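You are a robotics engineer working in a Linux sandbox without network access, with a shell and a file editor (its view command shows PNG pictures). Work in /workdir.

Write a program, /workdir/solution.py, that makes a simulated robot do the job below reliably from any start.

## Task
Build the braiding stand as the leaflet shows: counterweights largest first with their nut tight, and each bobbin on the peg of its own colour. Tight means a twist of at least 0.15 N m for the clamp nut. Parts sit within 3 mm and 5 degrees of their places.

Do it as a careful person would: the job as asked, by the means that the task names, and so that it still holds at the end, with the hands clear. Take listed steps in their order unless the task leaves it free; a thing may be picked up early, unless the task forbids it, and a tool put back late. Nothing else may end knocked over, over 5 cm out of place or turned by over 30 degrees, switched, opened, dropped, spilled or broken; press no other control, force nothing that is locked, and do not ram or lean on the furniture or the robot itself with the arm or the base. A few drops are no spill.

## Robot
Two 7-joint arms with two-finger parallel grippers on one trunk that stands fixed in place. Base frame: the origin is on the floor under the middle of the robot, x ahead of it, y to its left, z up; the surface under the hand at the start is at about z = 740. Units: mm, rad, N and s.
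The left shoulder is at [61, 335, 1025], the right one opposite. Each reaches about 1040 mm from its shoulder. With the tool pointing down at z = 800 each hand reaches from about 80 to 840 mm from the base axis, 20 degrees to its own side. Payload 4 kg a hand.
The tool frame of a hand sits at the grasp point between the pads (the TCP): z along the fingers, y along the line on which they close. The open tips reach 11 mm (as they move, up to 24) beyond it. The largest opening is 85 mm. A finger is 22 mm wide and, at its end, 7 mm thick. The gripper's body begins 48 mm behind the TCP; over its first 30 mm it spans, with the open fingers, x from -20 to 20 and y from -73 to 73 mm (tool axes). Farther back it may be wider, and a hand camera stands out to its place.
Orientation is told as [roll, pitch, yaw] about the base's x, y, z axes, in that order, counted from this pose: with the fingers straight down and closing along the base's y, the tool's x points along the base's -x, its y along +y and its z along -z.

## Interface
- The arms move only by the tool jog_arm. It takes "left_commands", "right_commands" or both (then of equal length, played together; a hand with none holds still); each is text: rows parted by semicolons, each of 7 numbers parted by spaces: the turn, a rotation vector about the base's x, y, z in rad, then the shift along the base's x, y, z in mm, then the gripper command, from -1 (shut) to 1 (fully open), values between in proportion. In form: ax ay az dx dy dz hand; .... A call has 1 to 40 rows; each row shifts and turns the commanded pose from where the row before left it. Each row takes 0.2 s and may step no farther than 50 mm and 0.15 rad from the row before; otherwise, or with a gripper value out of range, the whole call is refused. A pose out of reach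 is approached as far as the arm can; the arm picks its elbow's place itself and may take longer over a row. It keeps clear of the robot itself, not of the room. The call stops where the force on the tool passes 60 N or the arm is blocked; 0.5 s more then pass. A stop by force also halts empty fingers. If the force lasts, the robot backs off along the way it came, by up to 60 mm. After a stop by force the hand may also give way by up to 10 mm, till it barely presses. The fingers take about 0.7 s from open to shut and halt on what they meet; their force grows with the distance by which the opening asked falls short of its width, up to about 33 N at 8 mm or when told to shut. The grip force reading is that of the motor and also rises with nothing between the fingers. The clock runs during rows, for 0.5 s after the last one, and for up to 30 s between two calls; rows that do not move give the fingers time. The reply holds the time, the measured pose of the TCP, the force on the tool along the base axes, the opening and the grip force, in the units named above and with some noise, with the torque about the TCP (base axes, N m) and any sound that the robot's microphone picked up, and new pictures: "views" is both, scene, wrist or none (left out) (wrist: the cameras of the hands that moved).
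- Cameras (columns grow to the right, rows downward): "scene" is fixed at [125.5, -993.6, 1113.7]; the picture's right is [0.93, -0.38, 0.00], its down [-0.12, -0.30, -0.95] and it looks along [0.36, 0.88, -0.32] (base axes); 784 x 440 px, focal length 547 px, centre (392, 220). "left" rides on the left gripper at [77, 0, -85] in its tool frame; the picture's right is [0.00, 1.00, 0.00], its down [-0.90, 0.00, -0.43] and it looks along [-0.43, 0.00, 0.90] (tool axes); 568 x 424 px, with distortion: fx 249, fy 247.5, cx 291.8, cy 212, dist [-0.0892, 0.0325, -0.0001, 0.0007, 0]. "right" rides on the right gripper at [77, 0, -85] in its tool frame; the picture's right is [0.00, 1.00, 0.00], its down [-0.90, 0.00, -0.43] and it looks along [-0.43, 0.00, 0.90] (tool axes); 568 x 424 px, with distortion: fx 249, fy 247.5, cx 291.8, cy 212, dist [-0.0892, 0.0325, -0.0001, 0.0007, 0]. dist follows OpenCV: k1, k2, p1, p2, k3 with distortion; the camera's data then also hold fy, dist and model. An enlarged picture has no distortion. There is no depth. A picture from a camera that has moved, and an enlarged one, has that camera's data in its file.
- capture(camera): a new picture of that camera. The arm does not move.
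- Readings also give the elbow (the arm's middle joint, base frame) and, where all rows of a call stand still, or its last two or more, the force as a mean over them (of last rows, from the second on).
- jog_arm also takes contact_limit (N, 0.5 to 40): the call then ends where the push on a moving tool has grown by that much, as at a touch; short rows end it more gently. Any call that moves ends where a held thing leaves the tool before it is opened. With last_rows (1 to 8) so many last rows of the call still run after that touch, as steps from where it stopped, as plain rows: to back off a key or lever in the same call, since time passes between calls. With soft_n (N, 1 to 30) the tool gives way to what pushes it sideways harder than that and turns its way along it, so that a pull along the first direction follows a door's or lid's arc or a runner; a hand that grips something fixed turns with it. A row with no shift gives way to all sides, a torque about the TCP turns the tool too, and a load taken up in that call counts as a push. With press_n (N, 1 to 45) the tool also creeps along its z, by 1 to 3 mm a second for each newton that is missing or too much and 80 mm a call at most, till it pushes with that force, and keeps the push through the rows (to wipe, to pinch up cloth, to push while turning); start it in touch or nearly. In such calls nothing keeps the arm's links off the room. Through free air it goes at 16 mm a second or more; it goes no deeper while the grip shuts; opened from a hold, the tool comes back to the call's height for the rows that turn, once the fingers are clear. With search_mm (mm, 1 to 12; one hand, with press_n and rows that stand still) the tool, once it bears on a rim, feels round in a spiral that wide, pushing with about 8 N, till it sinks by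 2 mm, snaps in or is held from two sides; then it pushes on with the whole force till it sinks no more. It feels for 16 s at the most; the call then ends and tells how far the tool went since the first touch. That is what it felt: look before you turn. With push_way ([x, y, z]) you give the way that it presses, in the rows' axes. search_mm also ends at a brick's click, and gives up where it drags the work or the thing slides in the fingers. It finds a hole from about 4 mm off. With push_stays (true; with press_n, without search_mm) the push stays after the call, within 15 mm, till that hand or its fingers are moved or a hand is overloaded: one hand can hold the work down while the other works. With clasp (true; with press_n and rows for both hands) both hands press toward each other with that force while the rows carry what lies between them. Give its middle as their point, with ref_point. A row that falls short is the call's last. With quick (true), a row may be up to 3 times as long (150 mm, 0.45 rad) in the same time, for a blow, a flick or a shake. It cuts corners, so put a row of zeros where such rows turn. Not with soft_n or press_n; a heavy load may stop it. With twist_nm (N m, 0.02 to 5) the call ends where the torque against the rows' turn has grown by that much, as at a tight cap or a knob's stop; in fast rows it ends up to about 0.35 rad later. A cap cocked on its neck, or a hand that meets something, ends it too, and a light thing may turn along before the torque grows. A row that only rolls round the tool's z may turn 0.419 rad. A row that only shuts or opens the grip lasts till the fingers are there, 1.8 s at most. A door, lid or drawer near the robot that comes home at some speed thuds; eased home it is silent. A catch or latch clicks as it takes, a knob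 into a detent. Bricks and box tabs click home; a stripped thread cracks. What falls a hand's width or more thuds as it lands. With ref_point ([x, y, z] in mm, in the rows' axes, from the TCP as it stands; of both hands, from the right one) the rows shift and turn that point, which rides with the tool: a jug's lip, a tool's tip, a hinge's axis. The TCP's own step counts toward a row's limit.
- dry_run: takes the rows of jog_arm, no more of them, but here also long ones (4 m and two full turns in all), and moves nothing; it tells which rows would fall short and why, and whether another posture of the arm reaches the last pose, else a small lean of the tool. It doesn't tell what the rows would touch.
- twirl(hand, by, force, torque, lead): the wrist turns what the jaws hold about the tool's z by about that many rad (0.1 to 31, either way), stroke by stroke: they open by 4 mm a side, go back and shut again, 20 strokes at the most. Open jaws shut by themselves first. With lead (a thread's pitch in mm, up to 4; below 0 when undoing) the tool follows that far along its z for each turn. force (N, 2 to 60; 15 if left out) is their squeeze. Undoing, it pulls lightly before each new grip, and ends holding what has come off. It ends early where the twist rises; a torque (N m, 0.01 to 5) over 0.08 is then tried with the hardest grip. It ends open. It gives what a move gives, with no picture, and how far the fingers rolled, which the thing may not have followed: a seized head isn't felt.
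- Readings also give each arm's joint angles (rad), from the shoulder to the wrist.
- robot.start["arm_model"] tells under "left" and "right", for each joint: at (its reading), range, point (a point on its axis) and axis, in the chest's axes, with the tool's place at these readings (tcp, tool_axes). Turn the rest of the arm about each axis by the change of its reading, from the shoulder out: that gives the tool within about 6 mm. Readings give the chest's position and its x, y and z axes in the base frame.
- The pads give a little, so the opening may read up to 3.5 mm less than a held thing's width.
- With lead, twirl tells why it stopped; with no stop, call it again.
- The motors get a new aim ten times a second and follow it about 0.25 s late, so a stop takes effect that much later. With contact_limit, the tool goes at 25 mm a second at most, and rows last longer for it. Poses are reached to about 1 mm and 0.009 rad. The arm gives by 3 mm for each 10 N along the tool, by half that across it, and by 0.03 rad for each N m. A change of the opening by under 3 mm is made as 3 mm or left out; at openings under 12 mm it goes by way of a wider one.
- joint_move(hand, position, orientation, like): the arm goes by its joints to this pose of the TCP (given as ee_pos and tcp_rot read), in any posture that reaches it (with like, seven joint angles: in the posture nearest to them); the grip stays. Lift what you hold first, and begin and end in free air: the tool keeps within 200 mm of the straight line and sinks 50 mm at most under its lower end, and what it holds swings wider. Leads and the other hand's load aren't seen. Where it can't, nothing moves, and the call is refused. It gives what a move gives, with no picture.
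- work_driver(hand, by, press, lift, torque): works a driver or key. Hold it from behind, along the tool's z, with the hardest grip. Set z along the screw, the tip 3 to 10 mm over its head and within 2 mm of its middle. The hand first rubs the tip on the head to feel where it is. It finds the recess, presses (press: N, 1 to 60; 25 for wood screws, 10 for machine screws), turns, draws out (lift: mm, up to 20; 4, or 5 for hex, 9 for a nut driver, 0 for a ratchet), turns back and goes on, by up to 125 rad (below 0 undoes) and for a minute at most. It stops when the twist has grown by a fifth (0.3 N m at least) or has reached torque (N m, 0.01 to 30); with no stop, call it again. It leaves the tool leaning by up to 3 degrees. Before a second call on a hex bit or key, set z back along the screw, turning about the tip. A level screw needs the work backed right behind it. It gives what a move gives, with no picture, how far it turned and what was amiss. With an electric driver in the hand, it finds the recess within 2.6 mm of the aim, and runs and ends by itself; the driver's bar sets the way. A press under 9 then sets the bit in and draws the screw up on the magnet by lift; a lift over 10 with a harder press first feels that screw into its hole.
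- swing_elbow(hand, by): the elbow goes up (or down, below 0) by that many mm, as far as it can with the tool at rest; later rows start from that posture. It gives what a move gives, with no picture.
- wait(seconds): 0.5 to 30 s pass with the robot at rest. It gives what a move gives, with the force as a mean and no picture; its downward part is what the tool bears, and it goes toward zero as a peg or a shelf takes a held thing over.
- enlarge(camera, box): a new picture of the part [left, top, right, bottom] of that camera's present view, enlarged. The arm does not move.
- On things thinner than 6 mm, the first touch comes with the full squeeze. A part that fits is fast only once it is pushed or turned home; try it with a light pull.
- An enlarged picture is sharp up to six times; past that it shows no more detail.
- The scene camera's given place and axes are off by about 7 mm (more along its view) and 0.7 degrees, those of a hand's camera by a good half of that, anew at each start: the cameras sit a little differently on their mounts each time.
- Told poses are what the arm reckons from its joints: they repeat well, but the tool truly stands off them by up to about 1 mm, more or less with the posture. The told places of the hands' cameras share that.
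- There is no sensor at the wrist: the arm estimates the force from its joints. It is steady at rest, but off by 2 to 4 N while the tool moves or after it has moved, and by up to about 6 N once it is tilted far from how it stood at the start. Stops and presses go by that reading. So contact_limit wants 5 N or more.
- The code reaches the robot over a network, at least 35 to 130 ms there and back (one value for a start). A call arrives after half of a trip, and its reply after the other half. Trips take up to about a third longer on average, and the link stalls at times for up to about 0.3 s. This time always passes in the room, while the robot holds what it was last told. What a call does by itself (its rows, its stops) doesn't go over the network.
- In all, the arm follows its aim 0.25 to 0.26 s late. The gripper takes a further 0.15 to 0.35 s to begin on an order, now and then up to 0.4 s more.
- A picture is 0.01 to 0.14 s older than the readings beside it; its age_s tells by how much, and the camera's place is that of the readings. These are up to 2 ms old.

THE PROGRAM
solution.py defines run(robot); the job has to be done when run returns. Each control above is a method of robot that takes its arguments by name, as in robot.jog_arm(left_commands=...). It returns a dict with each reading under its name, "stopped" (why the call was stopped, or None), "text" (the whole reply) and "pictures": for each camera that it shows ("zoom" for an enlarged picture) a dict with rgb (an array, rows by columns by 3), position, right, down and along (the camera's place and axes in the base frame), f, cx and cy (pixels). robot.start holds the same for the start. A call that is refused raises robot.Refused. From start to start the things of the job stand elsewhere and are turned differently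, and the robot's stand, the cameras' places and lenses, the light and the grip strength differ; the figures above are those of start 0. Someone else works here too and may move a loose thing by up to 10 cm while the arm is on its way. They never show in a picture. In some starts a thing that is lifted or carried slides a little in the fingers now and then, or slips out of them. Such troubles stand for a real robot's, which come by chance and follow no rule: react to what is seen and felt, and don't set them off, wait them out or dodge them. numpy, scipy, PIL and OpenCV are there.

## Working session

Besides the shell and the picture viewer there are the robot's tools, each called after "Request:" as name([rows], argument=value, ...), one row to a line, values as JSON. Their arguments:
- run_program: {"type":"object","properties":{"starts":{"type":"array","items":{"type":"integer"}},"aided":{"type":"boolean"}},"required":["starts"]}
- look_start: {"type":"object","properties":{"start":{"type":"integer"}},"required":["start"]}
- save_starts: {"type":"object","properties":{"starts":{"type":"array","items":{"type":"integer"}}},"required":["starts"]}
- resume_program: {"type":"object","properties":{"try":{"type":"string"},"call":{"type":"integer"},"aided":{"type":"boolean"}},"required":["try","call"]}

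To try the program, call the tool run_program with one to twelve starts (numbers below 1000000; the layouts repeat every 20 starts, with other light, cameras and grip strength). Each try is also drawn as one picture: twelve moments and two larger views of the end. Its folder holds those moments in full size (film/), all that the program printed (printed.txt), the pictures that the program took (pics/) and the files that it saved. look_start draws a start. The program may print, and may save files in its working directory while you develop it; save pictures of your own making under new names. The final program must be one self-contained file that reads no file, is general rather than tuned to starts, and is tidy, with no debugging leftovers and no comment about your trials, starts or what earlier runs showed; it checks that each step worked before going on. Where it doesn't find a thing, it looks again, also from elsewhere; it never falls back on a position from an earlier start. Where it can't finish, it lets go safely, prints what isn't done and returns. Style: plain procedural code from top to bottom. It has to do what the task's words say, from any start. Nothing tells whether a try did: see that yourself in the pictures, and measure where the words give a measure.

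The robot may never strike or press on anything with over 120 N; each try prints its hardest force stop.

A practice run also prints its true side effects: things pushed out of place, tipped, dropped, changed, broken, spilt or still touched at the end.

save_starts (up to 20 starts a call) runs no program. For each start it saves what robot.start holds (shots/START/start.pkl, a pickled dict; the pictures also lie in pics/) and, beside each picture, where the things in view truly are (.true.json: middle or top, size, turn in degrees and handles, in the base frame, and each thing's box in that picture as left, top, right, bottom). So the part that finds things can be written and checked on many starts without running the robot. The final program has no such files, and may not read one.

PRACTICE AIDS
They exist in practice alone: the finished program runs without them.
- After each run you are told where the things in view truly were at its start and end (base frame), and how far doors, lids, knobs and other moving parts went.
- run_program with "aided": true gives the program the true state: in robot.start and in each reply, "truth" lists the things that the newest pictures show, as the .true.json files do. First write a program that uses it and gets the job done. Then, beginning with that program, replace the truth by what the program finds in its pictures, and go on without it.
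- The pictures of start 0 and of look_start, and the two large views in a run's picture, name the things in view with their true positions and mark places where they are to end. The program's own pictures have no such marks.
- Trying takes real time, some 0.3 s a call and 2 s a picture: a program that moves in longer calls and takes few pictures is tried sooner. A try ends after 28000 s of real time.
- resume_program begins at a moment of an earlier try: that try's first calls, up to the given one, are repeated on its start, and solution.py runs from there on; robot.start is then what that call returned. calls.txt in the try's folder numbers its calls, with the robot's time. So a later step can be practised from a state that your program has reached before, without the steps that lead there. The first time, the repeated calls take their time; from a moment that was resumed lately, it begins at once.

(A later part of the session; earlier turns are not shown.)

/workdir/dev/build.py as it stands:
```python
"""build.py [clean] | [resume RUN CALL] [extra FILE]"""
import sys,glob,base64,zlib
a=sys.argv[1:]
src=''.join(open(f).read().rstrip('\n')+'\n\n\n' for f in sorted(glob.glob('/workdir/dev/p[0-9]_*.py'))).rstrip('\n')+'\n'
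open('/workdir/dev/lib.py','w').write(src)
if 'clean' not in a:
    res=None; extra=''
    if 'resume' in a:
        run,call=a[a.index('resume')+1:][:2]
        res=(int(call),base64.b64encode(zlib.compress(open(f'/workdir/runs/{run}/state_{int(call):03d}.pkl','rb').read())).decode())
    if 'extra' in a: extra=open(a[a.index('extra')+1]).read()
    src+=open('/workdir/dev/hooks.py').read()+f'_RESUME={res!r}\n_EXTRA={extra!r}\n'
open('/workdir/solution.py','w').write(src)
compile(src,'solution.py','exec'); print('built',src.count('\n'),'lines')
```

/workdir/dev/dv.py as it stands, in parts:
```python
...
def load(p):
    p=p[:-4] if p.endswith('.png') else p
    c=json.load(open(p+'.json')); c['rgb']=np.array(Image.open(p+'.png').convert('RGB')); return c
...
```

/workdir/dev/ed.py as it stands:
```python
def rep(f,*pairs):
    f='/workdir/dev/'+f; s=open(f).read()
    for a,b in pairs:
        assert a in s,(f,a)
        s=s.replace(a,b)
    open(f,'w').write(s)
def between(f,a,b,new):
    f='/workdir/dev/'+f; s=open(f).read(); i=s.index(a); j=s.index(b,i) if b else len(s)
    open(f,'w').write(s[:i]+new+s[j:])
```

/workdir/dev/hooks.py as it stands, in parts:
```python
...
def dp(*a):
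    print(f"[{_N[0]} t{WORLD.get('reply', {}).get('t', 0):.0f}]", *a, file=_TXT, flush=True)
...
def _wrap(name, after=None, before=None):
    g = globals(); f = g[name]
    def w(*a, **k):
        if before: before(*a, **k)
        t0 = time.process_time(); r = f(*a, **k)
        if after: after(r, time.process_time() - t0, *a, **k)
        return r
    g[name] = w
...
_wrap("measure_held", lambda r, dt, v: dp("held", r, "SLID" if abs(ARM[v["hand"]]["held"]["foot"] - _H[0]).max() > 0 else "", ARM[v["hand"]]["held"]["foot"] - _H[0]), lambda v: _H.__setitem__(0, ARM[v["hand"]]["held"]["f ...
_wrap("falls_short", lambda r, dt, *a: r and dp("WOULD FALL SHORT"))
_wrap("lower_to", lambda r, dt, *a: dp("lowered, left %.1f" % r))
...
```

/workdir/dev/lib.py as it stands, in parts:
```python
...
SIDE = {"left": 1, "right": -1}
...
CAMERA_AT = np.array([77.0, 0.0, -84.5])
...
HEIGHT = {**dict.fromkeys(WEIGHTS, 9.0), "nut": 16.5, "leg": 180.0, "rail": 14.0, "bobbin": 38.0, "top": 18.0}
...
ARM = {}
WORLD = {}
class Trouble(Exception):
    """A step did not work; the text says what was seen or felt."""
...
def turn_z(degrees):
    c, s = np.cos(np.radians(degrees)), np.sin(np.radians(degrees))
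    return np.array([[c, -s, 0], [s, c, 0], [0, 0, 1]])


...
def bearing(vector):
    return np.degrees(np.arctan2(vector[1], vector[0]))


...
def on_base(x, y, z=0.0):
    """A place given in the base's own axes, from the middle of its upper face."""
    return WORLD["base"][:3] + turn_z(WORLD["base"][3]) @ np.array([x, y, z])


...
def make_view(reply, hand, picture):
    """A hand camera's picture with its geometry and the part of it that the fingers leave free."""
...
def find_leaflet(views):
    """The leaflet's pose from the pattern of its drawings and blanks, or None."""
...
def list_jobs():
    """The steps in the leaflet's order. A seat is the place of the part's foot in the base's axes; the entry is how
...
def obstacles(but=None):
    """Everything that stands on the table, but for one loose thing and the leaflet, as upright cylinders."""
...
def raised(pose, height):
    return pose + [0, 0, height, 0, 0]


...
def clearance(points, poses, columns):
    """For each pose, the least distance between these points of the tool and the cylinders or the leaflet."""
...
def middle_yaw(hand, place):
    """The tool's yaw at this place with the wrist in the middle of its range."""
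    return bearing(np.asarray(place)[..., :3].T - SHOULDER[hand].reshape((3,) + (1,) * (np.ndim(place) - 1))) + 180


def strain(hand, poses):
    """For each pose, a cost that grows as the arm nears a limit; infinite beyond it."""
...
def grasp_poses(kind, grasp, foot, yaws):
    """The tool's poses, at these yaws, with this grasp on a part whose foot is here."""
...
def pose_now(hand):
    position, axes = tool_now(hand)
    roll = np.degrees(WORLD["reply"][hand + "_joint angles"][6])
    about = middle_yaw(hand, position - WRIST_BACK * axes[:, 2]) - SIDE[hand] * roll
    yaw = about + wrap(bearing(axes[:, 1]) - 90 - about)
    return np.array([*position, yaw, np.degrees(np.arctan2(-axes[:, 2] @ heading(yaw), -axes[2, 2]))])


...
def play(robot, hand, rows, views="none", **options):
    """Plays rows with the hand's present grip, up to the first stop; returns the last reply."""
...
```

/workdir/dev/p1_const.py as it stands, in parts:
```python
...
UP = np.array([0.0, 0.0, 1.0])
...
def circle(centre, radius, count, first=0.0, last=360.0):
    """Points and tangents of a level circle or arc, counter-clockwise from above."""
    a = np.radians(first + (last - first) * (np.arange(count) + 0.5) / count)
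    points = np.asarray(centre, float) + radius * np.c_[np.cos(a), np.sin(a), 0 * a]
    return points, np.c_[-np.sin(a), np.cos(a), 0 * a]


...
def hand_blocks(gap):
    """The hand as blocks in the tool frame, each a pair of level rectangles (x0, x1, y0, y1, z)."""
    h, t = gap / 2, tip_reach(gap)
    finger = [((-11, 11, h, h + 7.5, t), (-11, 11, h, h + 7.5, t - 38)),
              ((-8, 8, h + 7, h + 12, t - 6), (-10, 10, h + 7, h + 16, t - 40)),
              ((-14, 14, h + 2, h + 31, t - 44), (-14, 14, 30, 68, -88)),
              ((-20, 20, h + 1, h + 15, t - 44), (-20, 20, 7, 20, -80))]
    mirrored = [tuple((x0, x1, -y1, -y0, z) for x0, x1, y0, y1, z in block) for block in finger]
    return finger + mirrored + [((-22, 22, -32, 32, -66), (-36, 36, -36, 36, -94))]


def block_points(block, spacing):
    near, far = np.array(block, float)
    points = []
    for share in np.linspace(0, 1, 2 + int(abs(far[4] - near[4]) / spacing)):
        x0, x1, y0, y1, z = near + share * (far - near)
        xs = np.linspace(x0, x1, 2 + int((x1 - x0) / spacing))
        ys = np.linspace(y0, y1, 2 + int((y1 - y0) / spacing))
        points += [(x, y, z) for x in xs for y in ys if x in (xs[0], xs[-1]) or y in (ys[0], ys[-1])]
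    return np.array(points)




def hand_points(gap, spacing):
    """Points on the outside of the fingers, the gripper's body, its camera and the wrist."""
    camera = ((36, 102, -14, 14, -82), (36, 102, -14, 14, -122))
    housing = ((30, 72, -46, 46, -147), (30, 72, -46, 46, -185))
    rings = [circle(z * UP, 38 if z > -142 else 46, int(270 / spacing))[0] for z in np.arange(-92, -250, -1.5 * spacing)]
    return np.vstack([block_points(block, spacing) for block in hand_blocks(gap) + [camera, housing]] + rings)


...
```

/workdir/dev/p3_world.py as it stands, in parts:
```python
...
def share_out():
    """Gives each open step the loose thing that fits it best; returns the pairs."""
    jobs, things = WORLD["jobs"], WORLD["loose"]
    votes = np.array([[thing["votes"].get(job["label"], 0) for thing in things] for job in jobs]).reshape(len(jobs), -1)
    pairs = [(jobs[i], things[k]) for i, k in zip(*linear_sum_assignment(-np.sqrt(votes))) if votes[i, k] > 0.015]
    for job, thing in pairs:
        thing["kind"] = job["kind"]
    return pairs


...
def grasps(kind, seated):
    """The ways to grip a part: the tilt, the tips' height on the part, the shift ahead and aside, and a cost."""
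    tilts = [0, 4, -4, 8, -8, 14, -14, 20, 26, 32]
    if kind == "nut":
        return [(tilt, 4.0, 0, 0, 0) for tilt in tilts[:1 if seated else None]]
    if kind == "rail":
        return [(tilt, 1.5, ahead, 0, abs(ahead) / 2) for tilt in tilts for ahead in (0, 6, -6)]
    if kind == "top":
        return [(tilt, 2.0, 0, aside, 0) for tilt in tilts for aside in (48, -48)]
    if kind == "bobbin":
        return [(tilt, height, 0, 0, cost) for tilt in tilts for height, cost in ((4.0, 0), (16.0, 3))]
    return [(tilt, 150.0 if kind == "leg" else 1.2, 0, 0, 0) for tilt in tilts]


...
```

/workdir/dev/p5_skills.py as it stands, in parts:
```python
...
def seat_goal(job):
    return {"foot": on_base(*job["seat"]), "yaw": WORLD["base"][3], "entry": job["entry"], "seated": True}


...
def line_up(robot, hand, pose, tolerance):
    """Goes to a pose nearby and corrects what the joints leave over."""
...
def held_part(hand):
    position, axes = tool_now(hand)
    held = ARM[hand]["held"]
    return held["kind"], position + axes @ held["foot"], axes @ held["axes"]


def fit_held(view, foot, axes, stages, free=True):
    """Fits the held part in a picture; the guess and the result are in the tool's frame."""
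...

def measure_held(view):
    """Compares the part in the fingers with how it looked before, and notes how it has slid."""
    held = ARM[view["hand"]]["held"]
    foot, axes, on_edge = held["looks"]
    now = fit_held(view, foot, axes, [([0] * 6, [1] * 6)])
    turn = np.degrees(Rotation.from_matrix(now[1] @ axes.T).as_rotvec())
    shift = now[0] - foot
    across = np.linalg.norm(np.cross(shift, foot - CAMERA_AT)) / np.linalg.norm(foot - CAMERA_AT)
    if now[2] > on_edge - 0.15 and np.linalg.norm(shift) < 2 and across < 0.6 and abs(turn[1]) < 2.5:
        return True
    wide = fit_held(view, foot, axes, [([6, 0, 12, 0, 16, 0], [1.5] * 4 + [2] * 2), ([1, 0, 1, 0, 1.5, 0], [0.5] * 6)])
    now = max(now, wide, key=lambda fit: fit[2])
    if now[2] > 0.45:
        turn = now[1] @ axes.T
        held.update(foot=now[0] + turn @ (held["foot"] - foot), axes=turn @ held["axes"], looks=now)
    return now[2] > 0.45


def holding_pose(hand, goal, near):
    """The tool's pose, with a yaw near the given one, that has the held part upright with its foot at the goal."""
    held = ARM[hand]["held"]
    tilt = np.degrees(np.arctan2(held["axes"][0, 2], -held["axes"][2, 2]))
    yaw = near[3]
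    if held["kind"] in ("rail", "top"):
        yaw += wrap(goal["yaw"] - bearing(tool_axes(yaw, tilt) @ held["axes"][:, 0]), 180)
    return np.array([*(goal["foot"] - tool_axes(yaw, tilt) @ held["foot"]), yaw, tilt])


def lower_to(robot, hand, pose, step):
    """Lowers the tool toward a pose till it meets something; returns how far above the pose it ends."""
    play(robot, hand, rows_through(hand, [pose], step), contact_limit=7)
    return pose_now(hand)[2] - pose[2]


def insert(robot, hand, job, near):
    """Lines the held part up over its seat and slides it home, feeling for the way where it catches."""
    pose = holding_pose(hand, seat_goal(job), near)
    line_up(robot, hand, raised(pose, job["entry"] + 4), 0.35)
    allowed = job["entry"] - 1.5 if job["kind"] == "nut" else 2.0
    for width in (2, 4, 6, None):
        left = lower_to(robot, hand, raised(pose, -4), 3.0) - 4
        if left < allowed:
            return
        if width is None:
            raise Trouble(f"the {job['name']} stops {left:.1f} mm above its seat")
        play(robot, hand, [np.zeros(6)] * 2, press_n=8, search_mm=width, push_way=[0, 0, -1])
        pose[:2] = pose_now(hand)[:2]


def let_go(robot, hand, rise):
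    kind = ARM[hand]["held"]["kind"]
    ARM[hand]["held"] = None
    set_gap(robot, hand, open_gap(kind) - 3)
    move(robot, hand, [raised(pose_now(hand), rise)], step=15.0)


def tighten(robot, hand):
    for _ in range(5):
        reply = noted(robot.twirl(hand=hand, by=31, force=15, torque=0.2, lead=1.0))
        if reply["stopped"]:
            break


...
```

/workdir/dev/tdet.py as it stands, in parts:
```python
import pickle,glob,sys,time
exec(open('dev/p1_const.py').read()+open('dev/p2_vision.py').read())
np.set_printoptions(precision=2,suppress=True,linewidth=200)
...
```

```bash
cd /workdir
python3 - <<'E'
exec(open('dev/ed.py').read())
rep('p1_const.py',
("""    return np.array(points)




def hand_points""","""    return np.array(points)


def hand_points"""),
("""    rings = [circle(z * UP, 38 if z > -142 else 46, int(270 / spacing))[0] for z in np.arange(-92, -250, -1.5 * spacing)]
    return np.vstack([block_points(block, spacing) for block in hand_blocks(gap) + [camera, housing]] + rings)""",
"""    box = ((-55, -33, -15, 15, -83), (-55, -33, -15, 15, -124))
    rings = [circle(z * UP, 38 if z > -142 else 41, int(270 / spacing))[0] for z in np.arange(-97, -250, -spacing)]
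    return np.vstack([block_points(block, spacing) for block in hand_blocks(gap) + [camera, housing, box]] + rings)"""),
("((-22, 22, -32, 32, -66), (-36, 36, -36, 36, -94))","((-18, 18, -28, 28, -66), (-22, 22, -36, 36, -97))"))
rep('p3_world.py',
("tilts = [0, 4, -4, 8, -8, 14, -14, 20, 26, 32]","tilts = [0, 4, -4, 8, -8, 14, -14, 20, 26, 32, 39, 46]"),
("((4.0, 0), (16.0, 3))","((4.0, 0), (14.0, 3), (24.0, 9))"))
E
python3 dev/build.py; (python3 dev/tplan.py 20 21 22 23 24 25 > /tmp/p1.txt &  python3 dev/tplan.py 26 27 28 29 30 31 > /tmp/p2.txt; wait); grep -v '^[0-9]' /tmp/p1.txt /tmp/p2.txt -h
```

```text
built 1400 lines
     small we r t-14 c20|smallest r t-4 c10|purple b l t-14 c25|yellow b l t-14 c22|teal bob l t-8 c23|red bobb r t-14 c29|orange b l t-14 c31|blue bob r t4 c22|pink bob l t-4 c16|green bo l t-14 c25 27s
     smallest r t-14 c20|nut r t-8 c16 RELAY|rail 2 r t-4 c26|purple b l t-14 c26|yellow b l t-8 c19|teal bob l t-14 c25|red bobb l t-14 c31|orange b l t-14 c27|blue bob l t-14 c33|pink bob l t-8 c24|green bo l t-14 c27 33s
     leg 1 r t4 c15|leg 2 r t4 c16|leg 3 r t4 c16|leg 4 r t4 c17|purple b l t-14 c22|yellow b l t4 c45|red bobb r t-14 c37|orange b r t-14 c28|blue bob r t4 c16|pink bob l t-4 c17|green bo l t-14 c26 23s
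     large we r t-4 c15|purple b l t-14 c24|yellow b l t-8 c22|teal bob r t8 c46|red bobb r t-14 c31|orange b r t-14 c27|blue bob l t4 c17|green bo l t-14 c24 19s
     smallest r t-4 c14|purple b l t-4 c41|teal bob l t-4 c20|red bobb l t-14 c26|orange b l t-14 c30|blue bob l t-4 c16|pink bob l t4 c15|green bo l t-14 c24 20s
     largest  r t-14 c20|small we r t-4 c15|purple b l t-14 c26|yellow b l t-4 c19|teal bob l t-4 c19|red bobb l t-14 c25|orange b r t-14 c28|blue bob l t-14 c20|pink bob l t4 c15|green bo l t-14 c24 22s
     large we r t4 c15|leg 1 r t4 c18|purple b l t-14 c23|teal bob l t-8 c18|red bobb l t-14 c25|orange b l t-14 c22|blue bob l t4 c18|pink bob l t-4 c15|green bo l t-14 c24 17s
     large we r t-8 c13|small we r t-8 c15|smallest r t-8 c15|nut r t-4 c13 RELAY|purple b l t-14 c25|yellow b l t-4 c18|teal bob r t-4 c15|red bobb r t-14 c30|orange b l t-14 c37|blue bob l t-14 c27|pink bob l t-8 c24|green bo l t-14 c27 34s
     purple b l t-14 c25|red bobb r t-14 c30|orange b r t-14 c28|blue bob l t-8 c25|pink bob l t-4 c17|green bo l t-14 c25 30s
     purple b l t-14 c26|yellow b l t-4 c15|teal bob l t-8 c16|red bobb l t-14 c23|orange b l t-14 c24|blue bob l t-8 c18|green bo l t-14 c27 16s
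     leg 1 r t14 c21|leg 2 r t8 c19|leg 3 r t4 c15|rail 1 r t8 c37|rail 2 r t4 c25|purple b l t-14 c24|yellow b l t39 c93|!!teal bobbinno hand can bring the teal bob|red bobb r t-14 c59|orange b r t-14 c44|blue bob l t4 c14|pink bob l t4 c16|green bo l t-14 c27 50s
     small we r t-4 c13|!!smallest weightmin() iterable argument is emp|rail 1 r t-4 c21|rail 2 r t-4 c21|purple b l t-14 c26|yellow b l t-4 c14|red bobb l t-4 c39|orange b l t-14 c30|pink bob l t-8 c18|green bo l t-14 c31 24s
```

```bash
cd /workdir; cat > /tmp/t1.py <<'E'
import pickle,glob,sys,time
exec(open('dev/lib.py').read())
np.set_printoptions(precision=0,suppress=True,linewidth=200)
CAL=pickle.load(open('/tmp/cal.pkl','rb'))
f='runs/007_start30/log.pkl'
L=pickle.load(open(f,'rb'))
for h in SIDE: ARM[h]={'mount':CAL[f,h][4:],'calibrated':True,'held':None}
WORLD.update(table=740.,leaflet=None,base=CAL[f,'left'][:4],loose=[],built=[],jobs=list_jobs(),reply=L[-1])
vs=[make_view(r,h,r['pictures'][h]) for r in L if r['tag'] in('s1','s2') for h in SIDE]
cs=[make_view(r,h,r['pictures'][h]) for r in L for h in SIDE if r['tag']=='c'+h]
WORLD['leaflet']=find_leaflet(vs+cs); print(WORLD['base'],WORLD['leaflet'])
jobs=list_jobs(); WORLD['jobs']=[]
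for k in (12,13):
    WORLD['built']=jobs[:k]; job=jobs[k]; cols=obstacles(); foot=on_base(*job['seat']); print(job['name'],foot)
    for h in SIDE:
      for height in (4,14,24,30,40):
        best=[]
        for tilt in range(-40,71,5):
            m=middle_yaw(h,foot); poses=grasp_poses('bobbin',(tilt,height,0,0,0),foot,m+np.arange(-180,180,5.))
            s=np.maximum(strain(h,poses),strain(h,raised(poses,30)))
            ok=np.isfinite(s)
            if ok.any():
                room=clearance(hand_points(44,7),poses[ok],cols)
                i=room.argmax(); best.append((room[i],tilt,poses[ok][i,3],s[ok][i]))
        best.sort(reverse=True); print(' ',h,height,[np.round(b).astype(int).tolist() for b in best[:5]])
E
python3 /tmp/t1.py
```

```text
[678. -16. 765.   6.] [904.  -1.  -2.]Traceback (most recent call last):
  File "/tmp/t1.py", line 14, in <module>
    WORLD['built']=jobs[:k]; job=jobs[k]; cols=obstacles(); foot=on_base(*job['seat']); print(job['name'],foot)
                                               ~~~~~~~~~^^
  File "<string>", line 726, in obstacles
  File "<string>", line 697, in share_out
ValueError: cannot reshape array of size 0 into shape (0,newaxis)
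```

```bash
cd /workdir; python3 - <<'E'
exec(open('dev/ed.py').read())
rep('p3_world.py',("for thing in things] for job in jobs]).reshape(len(jobs), -1)","for thing in things] for job in jobs])\n    votes = votes.reshape(len(jobs), len(things))"))
E
python3 dev/build.py; python3 /tmp/t1.py
```

```text
built 1401 lines
[678. -16. 765.   6.] [904.  -1.  -2.]
yellow bobbin [764.  30. 765.]
  left 4 [[-1, 45, 87, 9], [-2, 40, 87, 10], [-2, -40, 267, 10], [-3, 10, 137, 9], [-3, -10, 317, 16]]
  left 14 [[4, 45, 87, 9], [3, 50, 87, 8], [2, 40, 87, 10], [2, -40, 267, 10], [-1, 55, 87, 9]]
  left 24 [[7, 50, 87, 8], [6, 45, 87, 9], [6, 55, 87, 8], [6, 60, 87, 9], [6, 40, 87, 10]]
  left 30 [[7, 55, 87, 8], [7, 50, 87, 8], [7, 45, 87, 9], [7, 60, 87, 9], [7, 40, 87, 10]]
  left 40 [[8, 65, 87, 10], [8, 60, 87, 9], [7, 55, 87, 8], [7, 50, 87, 8], [7, 70, 92, 1]]
  right 4 [[-3, 15, 202, 7], [-3, -15, 382, 19], [-7, -20, 347, 9], [-8, 20, 162, 12], [-9, 45, 267, 3]]
  right 14 [[-2, 15, 202, 7], [-2, -15, 382, 19], [-5, 20, 182, 1], [-5, -20, 377, 10], [-6, 40, 267, 5]]
  right 24 [[-2, 40, 267, 5], [-2, -40, 87, 5], [-2, -15, 377, 18], [-3, 15, 202, 7], [-4, 20, 192, 0]]
  right 30 [[-1, 40, 267, 5], [-1, -40, 87, 5], [-3, -15, 372, 17], [-4, 15, 202, 7], [-4, 35, 267, 9]]
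  right 40 [[-1, 40, 267, 5], [-1, -40, 87, 5], [-3, -15, 372, 18], [-3, 35, 267, 9], [-3, -35, 87, 9]]
teal bobbin [772. -44. 765.]
  left 4 [[-4, 40, 97, 4], [-4, -40, 277, 4], [-6, 35, 97, 8], [-6, -35, 277, 8], [-6, 45, 102, 0]]
  left 14 [[-2, 35, 97, 7], [-2, -35, 277, 7], [-4, 40, 102, 0], [-4, -40, 282, 0], [-5, 20, 182, 8]]
  left 24 [[1, 35, 97, 7], [1, -35, 277, 7], [-1, 40, 102, 0], [-1, -40, 282, 0], [-5, 20, 187, 11]]
  left 30 [[-1, 35, 97, 7], [-1, -35, 277, 7], [-3, 40, 107, 0], [-3, -40, 287, 0], [-4, 20, 187, 11]]
  left 40 [[-1, 35, 102, 2], [-1, -35, 282, 2], [-3, 40, 107, 0], [-3, -40, 287, 0], [-4, 20, 187, 12]]
  right 4 [[-3, 15, 212, 0], [-3, -15, 32, 10], [-4, 10, 197, 9], [-5, -10, 42, 18], [-8, 20, 207, 0]]
  right 14 [[-2, -15, 352, 6], [-3, 60, 272, 12], [-3, 15, 212, 0], [-4, 55, 272, 10], [-4, 10, 197, 9]]
  right 24 [[5, 60, 272, 11], [3, 70, 267, 2], [3, 65, 267, 1], [3, 55, 272, 10], [0, 50, 272, 10]]
  right 30 [[5, 60, 272, 11], [5, 55, 272, 10], [4, 70, 267, 2], [4, 65, 267, 1], [3, 50, 272, 10]]
  right 40 [[5, 60, 272, 10], [5, 55, 272, 10], [4, 70, 267, 2], [4, 65, 267, 1], [3, 50, 272, 10]]
```

```bash
cd /workdir; python3 - <<'E'
exec(open('dev/ed.py').read())
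rep('p3_world.py',("26, 32, 39, 46]","26, 32, 39, 46, 53, 60]"))
between('p5_skills.py','def measure_held','def holding_pose','''def measure_held(view):
    """Compares the part in the fingers with how it looked before, and notes how it has slid."""
    held = ARM[view["hand"]]["held"]
    foot, axes, on_edge = held["looks"]
    middle = (held["height"] + HEIGHT[held["kind"]]) / 2
    now = fit_held(view, foot, axes, [([0] * 6, [1] * 6)])
    turn = np.degrees(Rotation.from_matrix(now[1] @ axes.T).as_rotvec())
    ray = foot + middle * axes[:, 2] - CAMERA_AT
    across = np.linalg.norm(np.cross(now[0] + middle * now[1][:, 2] - CAMERA_AT, ray)) / np.linalg.norm(ray)
    held["check"] = (across, turn, now[2], on_edge)
    if now[2] > on_edge - 0.15 and across < 0.7 and abs(turn[1]) < (1.2 if held["kind"] == "leg" else 3):
        return True
    wide = fit_held(view, foot, axes, [([6, 0, 12, 0, 16, 0], [1.5] * 4 + [2] * 2), ([1, 0, 1, 0, 1.5, 0], [0.5] * 6)])
    now = max(now, wide, key=lambda fit: fit[2])
    if now[2] > 0.45:
        turn = now[1] @ axes.T
        held.update(foot=now[0] + turn @ (held["foot"] - foot), axes=turn @ held["axes"], looks=now)
    return now[2] > 0.45


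''')
between('p5_skills.py','def insert','def let_go','''def insert(robot, hand, job, near):
    """Lines the held part up over its seat and slides it home, feeling for the way where it catches."""
    pose = holding_pose(hand, seat_goal(job), near)
    allowed = job["entry"] - 3.0 if job["kind"] == "nut" else 2.0
    for ahead, aside in [(0, 0), (1.7, 0), (-1.7, 0), (0, 1.5), (0, -1.5), (3.4, 0), (-3.4, 0), (5, 0), (-5, 0)]:
        aim = pose + [*(turn_z(pose[3]) @ [ahead, aside, 0]), 0, 0]
        line_up(robot, hand, raised(aim, job["entry"] + 4), 0.35)
        left = lower_to(robot, hand, raised(aim, -4), 3.0) - 4
        for width in (2, 3):
            if allowed < left < job["entry"] - 3:
                play(robot, hand, [np.zeros(6)] * 2, press_n=8, search_mm=width, push_way=[0, 0, -1])
                aim[:2] = pose_now(hand)[:2]
                left = lower_to(robot, hand, raised(aim, -4), 3.0) - 4
        if left < allowed:
            return
    raise Trouble(f"the {job['name']} stops {left:.1f} mm above its seat")


''')
rep('p5_skills.py',('torque=0.2,','torque=0.25,'))
rep('hooks.py',('''_wrap("falls_short"''','''def _held_truth(r, dt, v):
    kind, foot, axes = held_part(v["hand"]); c = ARM[v["hand"]]["held"].get("check")
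    mid = foot + axes[:, 2] * HEIGHT[kind] / 2
    ts = sorted(v["reply"].get("truth") or [], key=lambda t: np.linalg.norm(t["centre"] - mid))
    fr = turn_z(bearing(v["tool"][1][:, 1]) - 90)
    dp("heldcheck", kind, "across %.2f turn %s edge %.2f/%.2f" % c, *(("TRUE d", (ts[0]["centre"] - mid) @ fr, "tilt", ts[0].get("tilt")) if ts and np.linalg.norm(ts[0]["centre"] - mid) < 25 else ()))
_wrap("measure_held", _held_truth)
_wrap("falls_short"'''))
E
python3 dev/build.py; python3 dev/tplan.py 30
```

```text
built 1413 lines
30 23 largest:0.8 large w:3.0 small w:1.5 smalles:1.5 nut:6.6 leg:0.7 leg:0.7 leg:0.7 leg:0.7 rail:5.8 rail:2.2 purple:0.9 yellow:3.5 teal:1.5 red:0.5 orange:0.4 blue:1.6 pink:1.8 green:1.8 top:4.1
     leg 1 r t14 c21|leg 2 r t8 c19|leg 3 r t4 c15|rail 1 r t8 c37|rail 2 r t4 c25|purple b l t-14 c24|yellow b l t39 c93|!!teal bobbinno hand can bring the teal bob|red bobb r t-14 c59|orange b r t-14 c44|blue bob l t4 c14|pink bob l t4 c16|green bo l t-14 c27 62s
```

Request:
run_program(starts=[0,4,5,10], aided=true)

```text
start 0: the program ran to its end; ended at 157 s after 63 calls; force stops 0; side effects: none; picture: runs/015_start0/film.png
truly, at the start (base frame, mm): round stand base middle [440.0, -85.0, 776.0], turned -90.0 degrees; largest counterweight middle [507.0, -518.0, 744.0], turned 157.0 degrees; large counterweight middle [424.0, -431.0, 744.0], turned 141.0 degrees; small counterweight middle [269.0, -208.0, 744.0], turned 11.0 degrees; smallest counterweight middle [413.0, -353.0, 744.0], turned 20.0 degrees; stand leg middle [569.0, -261.0, 835.0], turned -89.0 degrees; stand leg middle [570.0, -315.0, 835.0], turned -89.0 degrees; stand leg middle [571.0, -369.0, 835.0], turned -89.0 degrees; stand leg middle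 [571.0, -423.0, 835.0], turned -89.0 degrees; leg rail middle [442.0, -269.0, 747.0], turned -112.0 degrees; leg rail middle [408.0, -543.0, 747.0], turned 66.0 degrees; weighted bobbin middle [539.0, 84.0, 759.0], turned -15.0 degrees; weighted bobbin middle [354.0, 286.0, 759.0], turned -175.0 degrees; weighted bobbin middle [306.0, 458.0, 759.0], turned -111.0 degrees; weighted bobbin middle [290.0, 191.0, 759.0], turned 125.0 degrees; weighted bobbin middle [458.0, 93.0, 759.0], turned 58.0 degrees
truly, at the end (base frame, mm): round stand base middle [440.0, -85.0, 776.0], turned -90.0 degrees; largest counterweight middle [440.0, -85.0, 768.0], turned 158.0 degrees; large counterweight middle [440.0, -85.0, 777.0], turned 143.0 degrees; small counterweight middle [279.0, -295.0, 744.0], turned 19.0 degrees; smallest counterweight middle [413.0, -353.0, 744.0], turned 20.0 degrees; stand leg middle [569.0, -261.0, 835.0], turned -89.0 degrees; stand leg middle [570.0, -315.0, 835.0], turned -89.0 degrees; stand leg middle [571.0, -369.0, 835.0], turned -89.0 degrees; stand leg middle [571.0, -423.0, 835.0], turned -89.0 degrees; leg rail middle [442.0, -269.0, 747.0], turned -112.0 degrees; leg rail middle [408.0, -543.0, 747.0], turned 66.0 degrees; weighted bobbin middle [539.0, 84.0, 759.0], turned -15.0 degrees; weighted bobbin middle [354.0, 286.0, 759.0], turned -175.0 degrees; weighted bobbin middle [306.0, 458.0, 759.0], turned -111.0 degrees; weighted bobbin middle [290.0, 191.0, 759.0], turned 125.0 degrees; weighted bobbin middle [458.0, 93.0, 759.0], turned 58.0 degrees
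EXC Trouble('the fingers shut to 0.0 mm on the small weight')
left: ['small weight', 'smallest weight', 'nut'] calls 63 cpu 27

start 4: the program ran to its end; ended at 820 s after 321 calls; force stops 0; side effects: none; picture: runs/015_start4/film.png
truly, at the start (base frame, mm): round stand base middle [498.0, -55.0, 776.0], turned 176.0 degrees; largest counterweight middle [399.0, -350.0, 744.0], turned 170.0 degrees; large counterweight middle [419.0, -505.0, 744.0], turned 75.0 degrees; small counterweight middle [403.0, -260.0, 744.0], turned 85.0 degrees; smallest counterweight middle [356.0, -443.0, 744.0], turned 88.0 degrees; stand leg middle [695.0, -131.0, 835.0], turned -88.0 degrees; stand leg middle [697.0, -185.0, 835.0], turned -88.0 degrees; stand leg middle [698.0, -239.0, 835.0], turned -88.0 degrees; stand leg middle [700.0, -293.0, 835.0], turned -88.0 degrees; leg rail middle [522.0, -479.0, 747.0], turned -63.0 degrees; leg rail middle [589.0, -296.0, 747.0], turned -170.0 degrees; weighted bobbin middle [439.0, 168.0, 759.0], turned 142.0 degrees; weighted bobbin middle [466.0, 294.0, 759.0], turned 7.0 degrees; weighted bobbin middle [480.0, 477.0, 759.0], turned 96.0 degrees; weighted bobbin middle [604.0, 423.0, 759.0], turned -64.0 degrees; weighted bobbin middle [508.0, 129.0, 759.0], turned 19.0 degrees
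truly, at the end (base frame, mm): round stand base middle [498.0, -55.0, 776.0], turned 176.0 degrees; largest counterweight middle [498.0, -56.0, 768.0], turned 171.0 degrees; large counterweight middle [497.0, -55.0, 777.0], turned 71.0 degrees; small counterweight middle [498.0, -55.0, 786.0], turned 81.0 degrees; smallest counterweight middle [498.0, -55.0, 795.0], turned 82.0 degrees; stand leg middle [458.0, -19.0, 840.0], turned -93.0 degrees; stand leg middle [542.0, -25.0, 840.0], turned -82.0 degrees; stand leg middle [537.0, -91.0, 840.0], turned -92.0 degrees; stand leg middle [453.0, -85.0, 840.0], turned -93.0 degrees; leg rail middle [456.0, -52.0, 856.0], turned -4.0 degrees; leg rail middle [540.0, -59.0, 856.0], turned 176.0 degrees; weighted bobbin middle [405.0, -86.0, 783.0], turned 28.0 degrees; weighted bobbin middle [454.0, -143.0, 783.0], turned 13.0 degrees; weighted bobbin middle [529.0, -148.0, 783.0], turned 93.0 degrees; weighted bobbin middle [585.0, -99.0, 783.0], turned -127.0 degrees; weighted bobbin middle [505.0, 130.0, 759.0], turned 15.0 degrees
EXC Trouble('the bobbin has left the fingers')
left: ['green bobbin', 'top'] calls 321 cpu 112

start 5: the program ran to its end; ended at 929 s after 362 calls; force stops 0; side effects: ms top is still touched; picture: runs/015_start5/film.png
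truly, at the start (base frame, mm): round stand base middle [483.0, -4.0, 776.0], turned -167.0 degrees; largest counterweight middle [319.0, -274.0, 744.0], turned -121.0 degrees; large counterweight middle [470.0, -287.0, 744.0], turned -58.0 degrees; small counterweight middle [356.0, -421.0, 744.0], turned -175.0 degrees; smallest counterweight middle [385.0, -520.0, 744.0], turned 24.0 degrees; stand leg middle [562.0, -207.0, 835.0], turned -94.0 degrees; stand leg middle [558.0, -260.0, 835.0], turned -94.0 degrees; stand leg middle [554.0, -314.0, 835.0], turned -94.0 degrees; stand leg middle [550.0, -368.0, 835.0], turned -94.0 degrees; leg rail middle [489.0, -474.0, 747.0], turned -137.0 degrees; leg rail middle [348.0, -194.0, 747.0], turned -99.0 degrees; weighted bobbin middle [346.0, 339.0, 759.0], turned -72.0 degrees; weighted bobbin middle [391.0, 504.0, 759.0], turned 146.0 degrees; weighted bobbin middle [403.0, 410.0, 759.0], turned 47.0 degrees; weighted bobbin middle [308.0, 457.0, 759.0], turned -131.0 degrees; weighted bobbin middle [257.0, 184.0, 759.0], turned -178.0 degrees
truly, at the end (base frame, mm): round stand base middle [483.0, -4.0, 776.0], turned -167.0 degrees; largest counterweight middle [483.0, -3.0, 768.0], turned -119.0 degrees; large counterweight middle [483.0, -3.0, 777.0], turned -54.0 degrees; small counterweight middle [482.0, -4.0, 786.0], turned -172.0 degrees; smallest counterweight middle [482.0, -4.0, 795.0], turned 26.0 degrees; stand leg middle [531.0, -27.0, 840.0], turned -91.0 degrees; stand leg middle [449.0, -45.0, 840.0], turned -91.0 degrees; stand leg middle [517.0, 37.0, 840.0], turned -91.0 degrees; stand leg middle [435.0, 19.0, 840.0], turned -91.0 degrees; leg rail middle [523.0, 6.0, 856.0], turned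 -168.0 degrees; leg rail middle [441.0, -13.0, 856.0], turned -168.0 degrees; weighted bobbin middle [403.0, -60.0, 783.0], turned 170.0 degrees; weighted bobbin middle [466.0, -100.0, 783.0], turned 138.0 degrees; weighted bobbin middle [539.0, -84.0, 783.0], turned -80.0 degrees; weighted bobbin middle [580.0, -21.0, 783.0], turned -138.0 degrees; weighted bobbin middle [563.0, 53.0, 783.0], turned -135.0 degrees
EXC Trouble('the fingers shut to 60.5 mm on the top')
left: ['top'] calls 362 cpu 128

start 10: the program ran to its end; ended at 661 s after 234 calls; force stops 0; side effects: none; picture: runs/015_start10/film.png
truly, at the start (base frame, mm): round stand base middle [679.0, -16.0, 776.0], turned -84.0 degrees; largest counterweight middle [557.0, -536.0, 744.0], turned -52.0 degrees; large counterweight middle [467.0, -189.0, 744.0], turned -155.0 degrees; small counterweight middle [571.0, -437.0, 744.0], turned -39.0 degrees; smallest counterweight middle [512.0, -355.0, 744.0], turned -129.0 degrees; stand leg middle [712.0, -272.0, 835.0], turned -92.0 degrees; stand leg middle [710.0, -326.0, 835.0], turned -92.0 degrees; stand leg middle [708.0, -380.0, 835.0], turned -92.0 degrees; stand leg middle [707.0, -434.0, 835.0], turned -92.0 degrees; leg rail middle [586.0, -339.0, 747.0], turned -4.0 degrees; leg rail middle [639.0, -226.0, 747.0], turned -6.0 degrees; weighted bobbin middle [500.0, 298.0, 759.0], turned -121.0 degrees; weighted bobbin middle [525.0, 234.0, 759.0], turned -110.0 degrees; weighted bobbin middle [479.0, 129.0, 759.0], turned -35.0 degrees; weighted bobbin middle [566.0, 294.0, 759.0], turned -87.0 degrees; weighted bobbin middle [687.0, 443.0, 759.0], turned -77.0 degrees
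truly, at the end (base frame, mm): round stand base middle [679.0, -16.0, 776.0], turned -84.0 degrees; largest counterweight middle [679.0, -16.0, 768.0], turned -56.0 degrees; large counterweight middle [679.0, -17.0, 777.0], turned -159.0 degrees; small counterweight middle [680.0, -16.0, 786.0], turned -38.0 degrees; smallest counterweight middle [680.0, -16.0, 795.0], turned -128.0 degrees; stand leg middle [707.0, 29.0, 840.0], turned -56.0 degrees; stand leg middle [716.0, -54.0, 840.0], turned -86.0 degrees; stand leg middle [642.0, 22.0, 840.0], turned -96.0 degrees; stand leg middle [651.0, -62.0, 840.0], turned -96.0 degrees; leg rail middle [684.0, -58.0, 856.0], turned -84.0 degrees; leg rail middle [674.0, 25.0, 856.0], turned -84.0 degrees; weighted bobbin middle [500.0, 298.0, 759.0], turned -121.0 degrees; weighted bobbin middle [525.0, 234.0, 759.0], turned -110.0 degrees; weighted bobbin middle [765.0, 31.0, 783.0], turned 166.0 degrees; weighted bobbin middle [707.0, 78.0, 783.0], turned -21.0 degrees; weighted bobbin middle [501.0, 455.0, 759.0], turned 75.0 degrees
EXC Trouble('no hand can bring the teal bobbin to its place')
left: ['teal bobbin', 'red bobbin', 'orange bobbin'] calls 234 cpu 106
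```

```bash
cd /workdir/runs; f(){ awk "/STEP $2/,0" $1/dev.txt | cut -c1-200 | grep -v "^  \|^Trace"; }; f 015_start0 "small w"; f 015_start4 green; f 015_start5 top; grep -h "heldcheck" 015*/dev.txt | cut -d' ' -f3- | cut -c11-150 | awk '{$1=$1};1' | awk '{printf "%s\n",$0}' | sed 's/ weight//' | head -70
```

```text
[58 t148] ==== STEP small weight
[58 t148] plan small weight right (-14, 1.2, 0, 0, 0) [ 274.7 -206.3  766.3  200.   -14. ] [444.4 -82.  808.2 200.1 -14. ] cost 20  cpu 0.7
[58 t148] route 3 [874.3 874.3 831.3] cpu 0.0
[60 t148]     jog_arm r 13  [ 274.6 -206.4  831.8] F [ 0.  -0.4 -0.6] gap 85.1 q [ 0.2  0.5 -0.4  2.2  0.2  0.7 -0.3] 
[60 t152] fit small weight foot [ 268.5 -207.1  740. ] d [1.8 0.5 0. ] rot [ 0. -0.  0.] edge 0.95 cpu 0.1
[61 t152]     jog_arm r 3  [ 273.3 -205.2  781.3] F [ 0.2 -0.2 -0.6] gap 50.5 q [ 0.3  0.6 -0.3  2.3  0.2  0.6 -0.4] 
[62 t154]     jog_arm r 4 {'contact_limit': 10} [ 273.6 -205.   766.1] F [-1.  -0.5 -0.4] gap 50.5 q [ 0.3  0.6 -0.3  2.3  0.2  0.5 -0.4] 
[63 t155]     jog_arm r 1  [ 273.6 -205.4  766.2] F [-0.8 -0.5 -0.6] gap 0.0 q [ 0.3  0.6 -0.3  2.3  0.2  0.5 -0.4] 
[63 t157] Traceback (most recent call last):
<run_path>.Trouble: the fingers shut to 0.0 mm on the small weight

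[312 t801] ==== STEP green bobbin
[312 t801] plan green bobbin left (-14, 4.0, 0, 0, 0) [509.1 126.7 769.1 130.  -14. ] [593.8 -23.1 793.3 186.1 -14. ] cost 25  cpu 4.2
[312 t801] route 1 [834.1] cpu 0.1
[314 t801]     jog_arm l 5  [509.2 127.1 834. ] F [-0.5  0.3  0.4] gap 84.8 q [ 0.4  0.8 -0.2  1.4  0.2  1.2  0.2] 
[314 t807] fit bobbin foot [509.3 129.7 740. ] d [ 0.5 -2.1 -0. ] rot [ 0. -0. -0.] edge 0.94 cpu 0.1
[315 t807]     jog_arm l 2  [509.9 127.8 811.2] F [0.  1.1 0.4] gap 50.0 q [ 0.4  0.9 -0.2  1.4  0.3  1.2  0.2] 
[316 t810]     jog_arm l 9 {'contact_limit': 10} [510.4 129.3 768.7] F [-0.7  1.3  0.2] gap 50.0 q [ 0.4  0.9 -0.2  1.4  0.3  1.1  0.2] 
[317 t812]     jog_arm l 1  [510.2 129.1 768.7] F [-0.3  1.3  0.7] gap 35.6 q [ 0.4  0.9 -0.2  1.4  0.3  1.1  0.2] 
[317 t814] fit bobbin foot [509.6 130.5 740. ] d [ 0.4 -0.4 -0. ] rot [ 0. -0.  0.] edge 0.95 cpu 0.2
[317 t814] fit bobbin foot [509.2 130.8 740. ] d [ 0.5  0.1 -0. ] rot [-0.  -0.8 -0. ] edge 0.96 cpu 0.2
[318 t814]     jog_arm l 3  [510.3 128.6 789.3] F [-0.8  1.8 -0.8] gap 35.6 q [ 0.4  0.9 -0.2  1.4  0.3  1.1  0.2] 
[319 t816]     jog_arm l 1  [510.8 128.7 834.4] F [-0.3  0.8 -0.4] gap 35.6 q [ 0.4  0.8 -0.2  1.4  0.2  1.2  0.2] 
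[319 t816] route 5 [ 859.4 1034.4 1034.4  857.9  832.9] cpu 2.8
[321 t816]     jog_arm l 23  [511.  128.2 841. ] F [ 0.3 -0.2 -1.1] gap 0.0 q [ 0.4  0.8 -0.2  1.4  0.2  1.2  0.2] stopped in row 1 (left hand): the held thing left the tool
[321 t820] Traceback (most recent call last):
<run_path>.Trouble: the bobbin has left the fingers

[341 t889] ==== STEP top
[341 t889] plan top left (0, 2.0, 0, 48, 0) [510.4 240.9 762.3 200.    0. ] [442.2 -29.5 942.4 122.5   0. ] cost 11  cpu 0.9
[341 t889] route 3 [862.1 862.1 827.3] cpu 0.3
[343 t889]     jog_arm l 11  [510.4 241.  827. ] F [0.  0.  0.4] gap 85.0 q [ 0.1  0.6 -0.2  1.8  0.2  0.8 -0.7] 
[343 t893] fit top foot [503.1 277.5 740. ] d [-5.7 11.1  0. ] rot [  0.    0.  -78.7] edge 0.33 cpu 0.3
[343 t893] route 1 [1085.] cpu 0.0
[345 t893]     jog_arm l 8  [ 440.   329.9 1085. ] F [-0.6 -1.2 -0.3] gap 85.0 q [-0.2  0.2 -0.2  1.5  0.   1.4 -0.2] 
[345 t896] plan top left (0, 2.0, 0, -48, 0) [491.7 329.3 762.3 190.    0. ] [527.   14.6 942.4 112.5   0. ] cost 5  cpu 0.6
[345 t896] route 1 [827.3] cpu 0.0
[347 t896]     jog_arm l 8  [491.6 328.9 827.5] F [-1.2 -0.1  0.2] gap 85.0 q [-0.1  0.6 -0.2  1.9  0.2  0.7 -0.3] 
[347 t901] fit top foot [501.8 282.2 740. ] d [-2.1 -1.9  0. ] rot [  0.   -0.  -91.1] edge 0.40 cpu 0.2
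[347 t901] route 1 [1085.] cpu 0.0
[349 t901]     jog_arm l 8  [ 440.8  330.  1085.1] F [ 0.1 -0.6 -0.5] gap 85.0 q [-0.2  0.2 -0.2  1.5  0.   1.4 -0.2] 
[349 t904] plan top left (0, 2.0, 0, -48, 0) [491.7 327.3 762.3 190.    0. ] [527.   14.6 942.4 112.5   0. ] cost 6  cpu 0.6
[349 t904] route 1 [827.3] cpu 0.0
[351 t904]     jog_arm l 8  [491.2 327.4 827.1] F [-0.7 -0.5 -0.2] gap 85.0 q [-0.1  0.6 -0.2  1.9  0.2  0.7 -0.3] 
[351 t908] fit top foot [502.  282.6 740. ] d [-2.4 -2.1  0. ] rot [ -0.  -0. -91.] edge 0.42 cpu 0.2
[351 t908] route 1 [1085.] cpu 0.0
[353 t908]     jog_arm l 8  [ 440.5  329.5 1085.4] F [-0.6 -0.3 -0.4] gap 85.0 q [-0.2  0.2 -0.2  1.5  0.   1.4 -0.2] 
[353 t912] plan top left (0, 2.0, 0, -48, 0) [491.7 329.3 762.3 190.    0. ] [527.   14.6 942.4 112.5   0. ] cost 5  cpu 0.6
[353 t912] route 1 [827.3] cpu 0.0
[355 t912]     jog_arm l 8  [491.8 329.7 827.6] F [ 0.1  0.6 -0.8] gap 85.0 q [-0.1  0.6 -0.2  1.9  0.2  0.7 -0.3] 
[355 t916] fit top foot [502.8 282.4 740. ] d [-3.2 -1.8  0. ] rot [  0.    0.  -91.3] edge 0.41 cpu 0.2
[355 t916] route 1 [1085.] cpu 0.0
[357 t916]     jog_arm l 8  [ 439.8  330.1 1084.4] F [-0.4 -0.8 -0.6] gap 85.0 q [-0.2  0.2 -0.2  1.5  0.   1.4 -0.2] 
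[357 t919] plan top left (0, 2.0, 0, -48, 0) [491.7 327.3 762.3 190.    0. ] [527.   14.6 942.4 112.5   0. ] cost 6  cpu 0.6
[357 t919] route 1 [827.3] cpu 0.0
[359 t919]     jog_arm l 8  [490.9 327.  827. ] F [-1.2  0.  -0.4] gap 85.0 q [-0.1  0.6 -0.2  1.9  0.2  0.7 -0.3] 
[359 t924] fit top foot [501.8 282.4 740. ] d [-2.2 -2.   0. ] rot [ -0.    0.  -90.9] edge 0.46 cpu 0.2
[360 t924]     jog_arm l 3  [494.1 330.3 786.6] F [0.3 0.3 0.5] gap 68.2 q [-0.1  0.7 -0.2  1.9  0.2  0.6 -0.3] 
[361 t926]     jog_arm l 5 {'contact_limit': 10} [494.9 329.5 762. ] F [-0.1  0.9  0.9] gap 68.2 q [-0.1  0.7 -0.2  1.9  0.2  0.5 -0.3] 
[362 t927]     jog_arm l 1  [494.7 329.8 762.4] F [0.2 0.4 1. ] gap 60.5 q [-0.1  0.7 -0.2  1.9  0.2  0.5 -0.3] 
[362 t929] Traceback (most recent call last):
<run_path>.Trouble: the fingers shut to 60.5 mm on the top

largest across 0.03 turn [-0. -0.7 0. ] edge 0.81/0.90 TRUE d [-0.8 1.1 -0.4] tilt 0
large across 0.05 turn [ 0. -1.2 -0. ] edge 0.78/0.95 TRUE d [-1.4 0.8 0.6] tilt 0
largest across 0.08 turn [-0. -0.3 0. ] edge 0.84/0.93 TRUE d [ 0.1 -0.5 0.2] tilt 0
large across 1.97 turn [-0. -5.1 -0. ] edge 0.76/0.92 TRUE d [ 0.4 -0.5 0.1] tilt 0
small across 0.11 turn [-0. -1. -0.] edge 0.85/0.93 TRUE d [ 0.2 -0.3 -0.3] tilt 0
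smallest across 0.06 turn [-0. -0.5 -0.1] edge 0.92/0.85 TRUE d [ 0.2 -0.4 0.5] tilt 0
nut across 0.03 turn [ 0. 0. -0.6] edge 0.85/0.78
leg across 0.15 turn [ 0. -0.1 -0.2] edge 0.90/0.89 TRUE d [ 0.5 -0.2 0.6] tilt 1
leg across 0.23 turn [ 0. -0.1 -0.2] edge 0.84/0.92 TRUE d [0.8 0. 0.3] tilt 0
leg across 0.08 turn [ 0. 0.1 -0.3] edge 0.91/0.93 TRUE d [ 0.3 0.3 -0.1] tilt 0
leg across 0.10 turn [-0. -0.2 -0. ] edge 0.82/0.95 TRUE d [ 0.1 -0.1 -0.3] tilt 0
rail across 0.08 turn [ 0. -0.7 -0. ] edge 0.96/0.94 TRUE d [ 0.9 -0.3 -0.3] tilt 0
rail across 0.24 turn [ 0. -0.3 -0.1] edge 0.91/0.91 TRUE d [ 0.1 -0.5 0.6] tilt 0
bobbin across 0.02 turn [-0.1 -0. -0.2] edge 1.00/0.96 TRUE d [-0.2 -0. -0.3] tilt 1
bobbin across 0.98 turn [ 0.3 -0.6 -0.3] edge 0.98/1.00 TRUE d [-0. 0.6 -0.4] tilt 0
largest across 0.02 turn [ 0. -0.4 0. ] edge 0.80/0.94 TRUE d [0.3 0.4 0.2] tilt 0
large across 0.02 turn [ 0. -0.9 0. ] edge 0.78/0.93 TRUE d [-0.2 -0.1 -0. ] tilt 0
small across 0.05 turn [-0. -1.8 -0. ] edge 0.88/0.93 TRUE d [ 0.3 -0.4 -0. ] tilt 0
smallest across 0.01 turn [-0. -1.1 -0.1] edge 0.94/0.86 TRUE d [ 0.1 0.7 -0.3] tilt 0
nut across 0.02 turn [-0. -0.4 -0.5] edge 0.78/0.75
leg across 0.09 turn [-0. -0.6 0.2] edge 0.86/0.91 TRUE d [-0.1 0.2 0.4] tilt 0
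leg across 0.18 turn [ 0. -0.5 0.1] edge 0.85/0.81 TRUE d [ 0. -0.3 -0.6] tilt 0
leg across 0.07 turn [ 0. -0.6 -1.1] edge 0.85/0.90 TRUE d [ 0.6 -0.3 -0.4] tilt 0
leg across 0.12 turn [ 0. -0.1 -0.1] edge 0.83/0.90 TRUE d [ 0.7 -0.3 -0.5] tilt 0
rail across 0.10 turn [ 0. -0.1 0. ] edge 0.81/0.92 TRUE d [ 0.9 -0.6 0.2] tilt 0
rail across 0.19 turn [0. 0.1 0.1] edge 0.85/0.95 TRUE d [ 0.5 -0.2 0.6] tilt 0
bobbin across 0.09 turn [-0. -0.1 -0.1] edge 1.00/0.98 TRUE d [ 0.5 1. -0.2] tilt 0
bobbin across 0.10 turn [ 0. -0.2 0.1] edge 0.89/0.96 TRUE d [ 0.5 0.9 -0.4] tilt 0
bobbin across 0.14 turn [-0. 0.1 -0. ] edge 0.95/0.96 TRUE d [ 1.1 0.8 -0.4] tilt 0
bobbin across 0.12 turn [-0.2 -0.2 -0.7] edge 1.00/0.88 TRUE d [-1.3 0.6 -0.1] tilt 0
bobbin across 0.17 turn [-0.2 0.1 -0.9] edge 0.87/0.98
bobbin across 0.08 turn [ 0. -0.3 -0. ] edge 0.96/1.00
bobbin across 0.06 turn [ 0. -0.3 -0.1] edge 0.96/0.96
largest across 0.06 turn [0. 0.1 0. ] edge 0.93/0.81 TRUE d [ 0.5 0.5 -0.6] tilt 0
large across 0.09 turn [ 0. -1.2 -0. ] edge 0.79/0.95 TRUE d [-0.6 0.1 0.6] tilt 0
small across 0.03 turn [ 0. -0.3 0.1] edge 0.90/0.83 TRUE d [0.3 0.7 0.4] tilt 0
smallest across 0.09 turn [ 0. -0.3 0.1] edge 0.85/0.89 TRUE d [-0.4 0.6 0.3] tilt 1
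nut across 0.22 turn [-0. -1. 0.1] edge 0.86/0.88
leg across 0.07 turn [-0. -0.2 -0.1] edge 0.91/0.92 TRUE d [-0.3 0.4 -0.1] tilt 0
leg across 0.09 turn [-0. -0. -0.] edge 0.88/0.88 TRUE d [0. 0.7 0.1] tilt 0
leg across 0.21 turn [-0. -0.3 -0.1] edge 0.93/0.83 TRUE d [-0.1 0.8 0.1] tilt 0
leg across 0.21 turn [ 0. -0. 0.4] edge 0.91/0.95 TRUE d [-0.6 0.8 -0.7] tilt 0
rail across 0.17 turn [ 0. -0.9 -0. ] edge 0.94/0.95 TRUE d [-0.4 -0. -0.3] tilt 0
rail across 0.09 turn [-0. -0.3 -0. ] edge 0.94/0.92 TRUE d [-0.6 0.1 -0.4] tilt 0
bobbin across 0.02 turn [-0. 0. -0.2] edge 0.93/0.93 TRUE d [-0.3 -0.2 -0. ] tilt 0
bobbin across 0.12 turn [-0. -0. -0.1] edge 1.00/0.93 TRUE d [ 0.1 0.1 -0.8] tilt 0
bobbin across 0.05 turn [0. 0.2 0. ] edge 0.96/0.96 TRUE d [-0.6 -0.1 0.5] tilt 1
bobbin across 0.05 turn [-0.1 0. -0.5] edge 0.98/0.98 TRUE d [ 0.5 0.7 -0.7] tilt 0
bobbin across 0.09 turn [-0.2 0.1 -0.6] edge 0.95/0.93
bobbin across 0.04 turn [-0.1 0.1 -0.5] edge 0.95/0.97
bobbin across 0.10 turn [-0. 0.1 -0.1] edge 0.91/0.89
bobbin across 0.06 turn [-0.1 0. -0.3] edge 1.00/0.98 TRUE d [ 0. 0.3 -0.4] tilt 0
```

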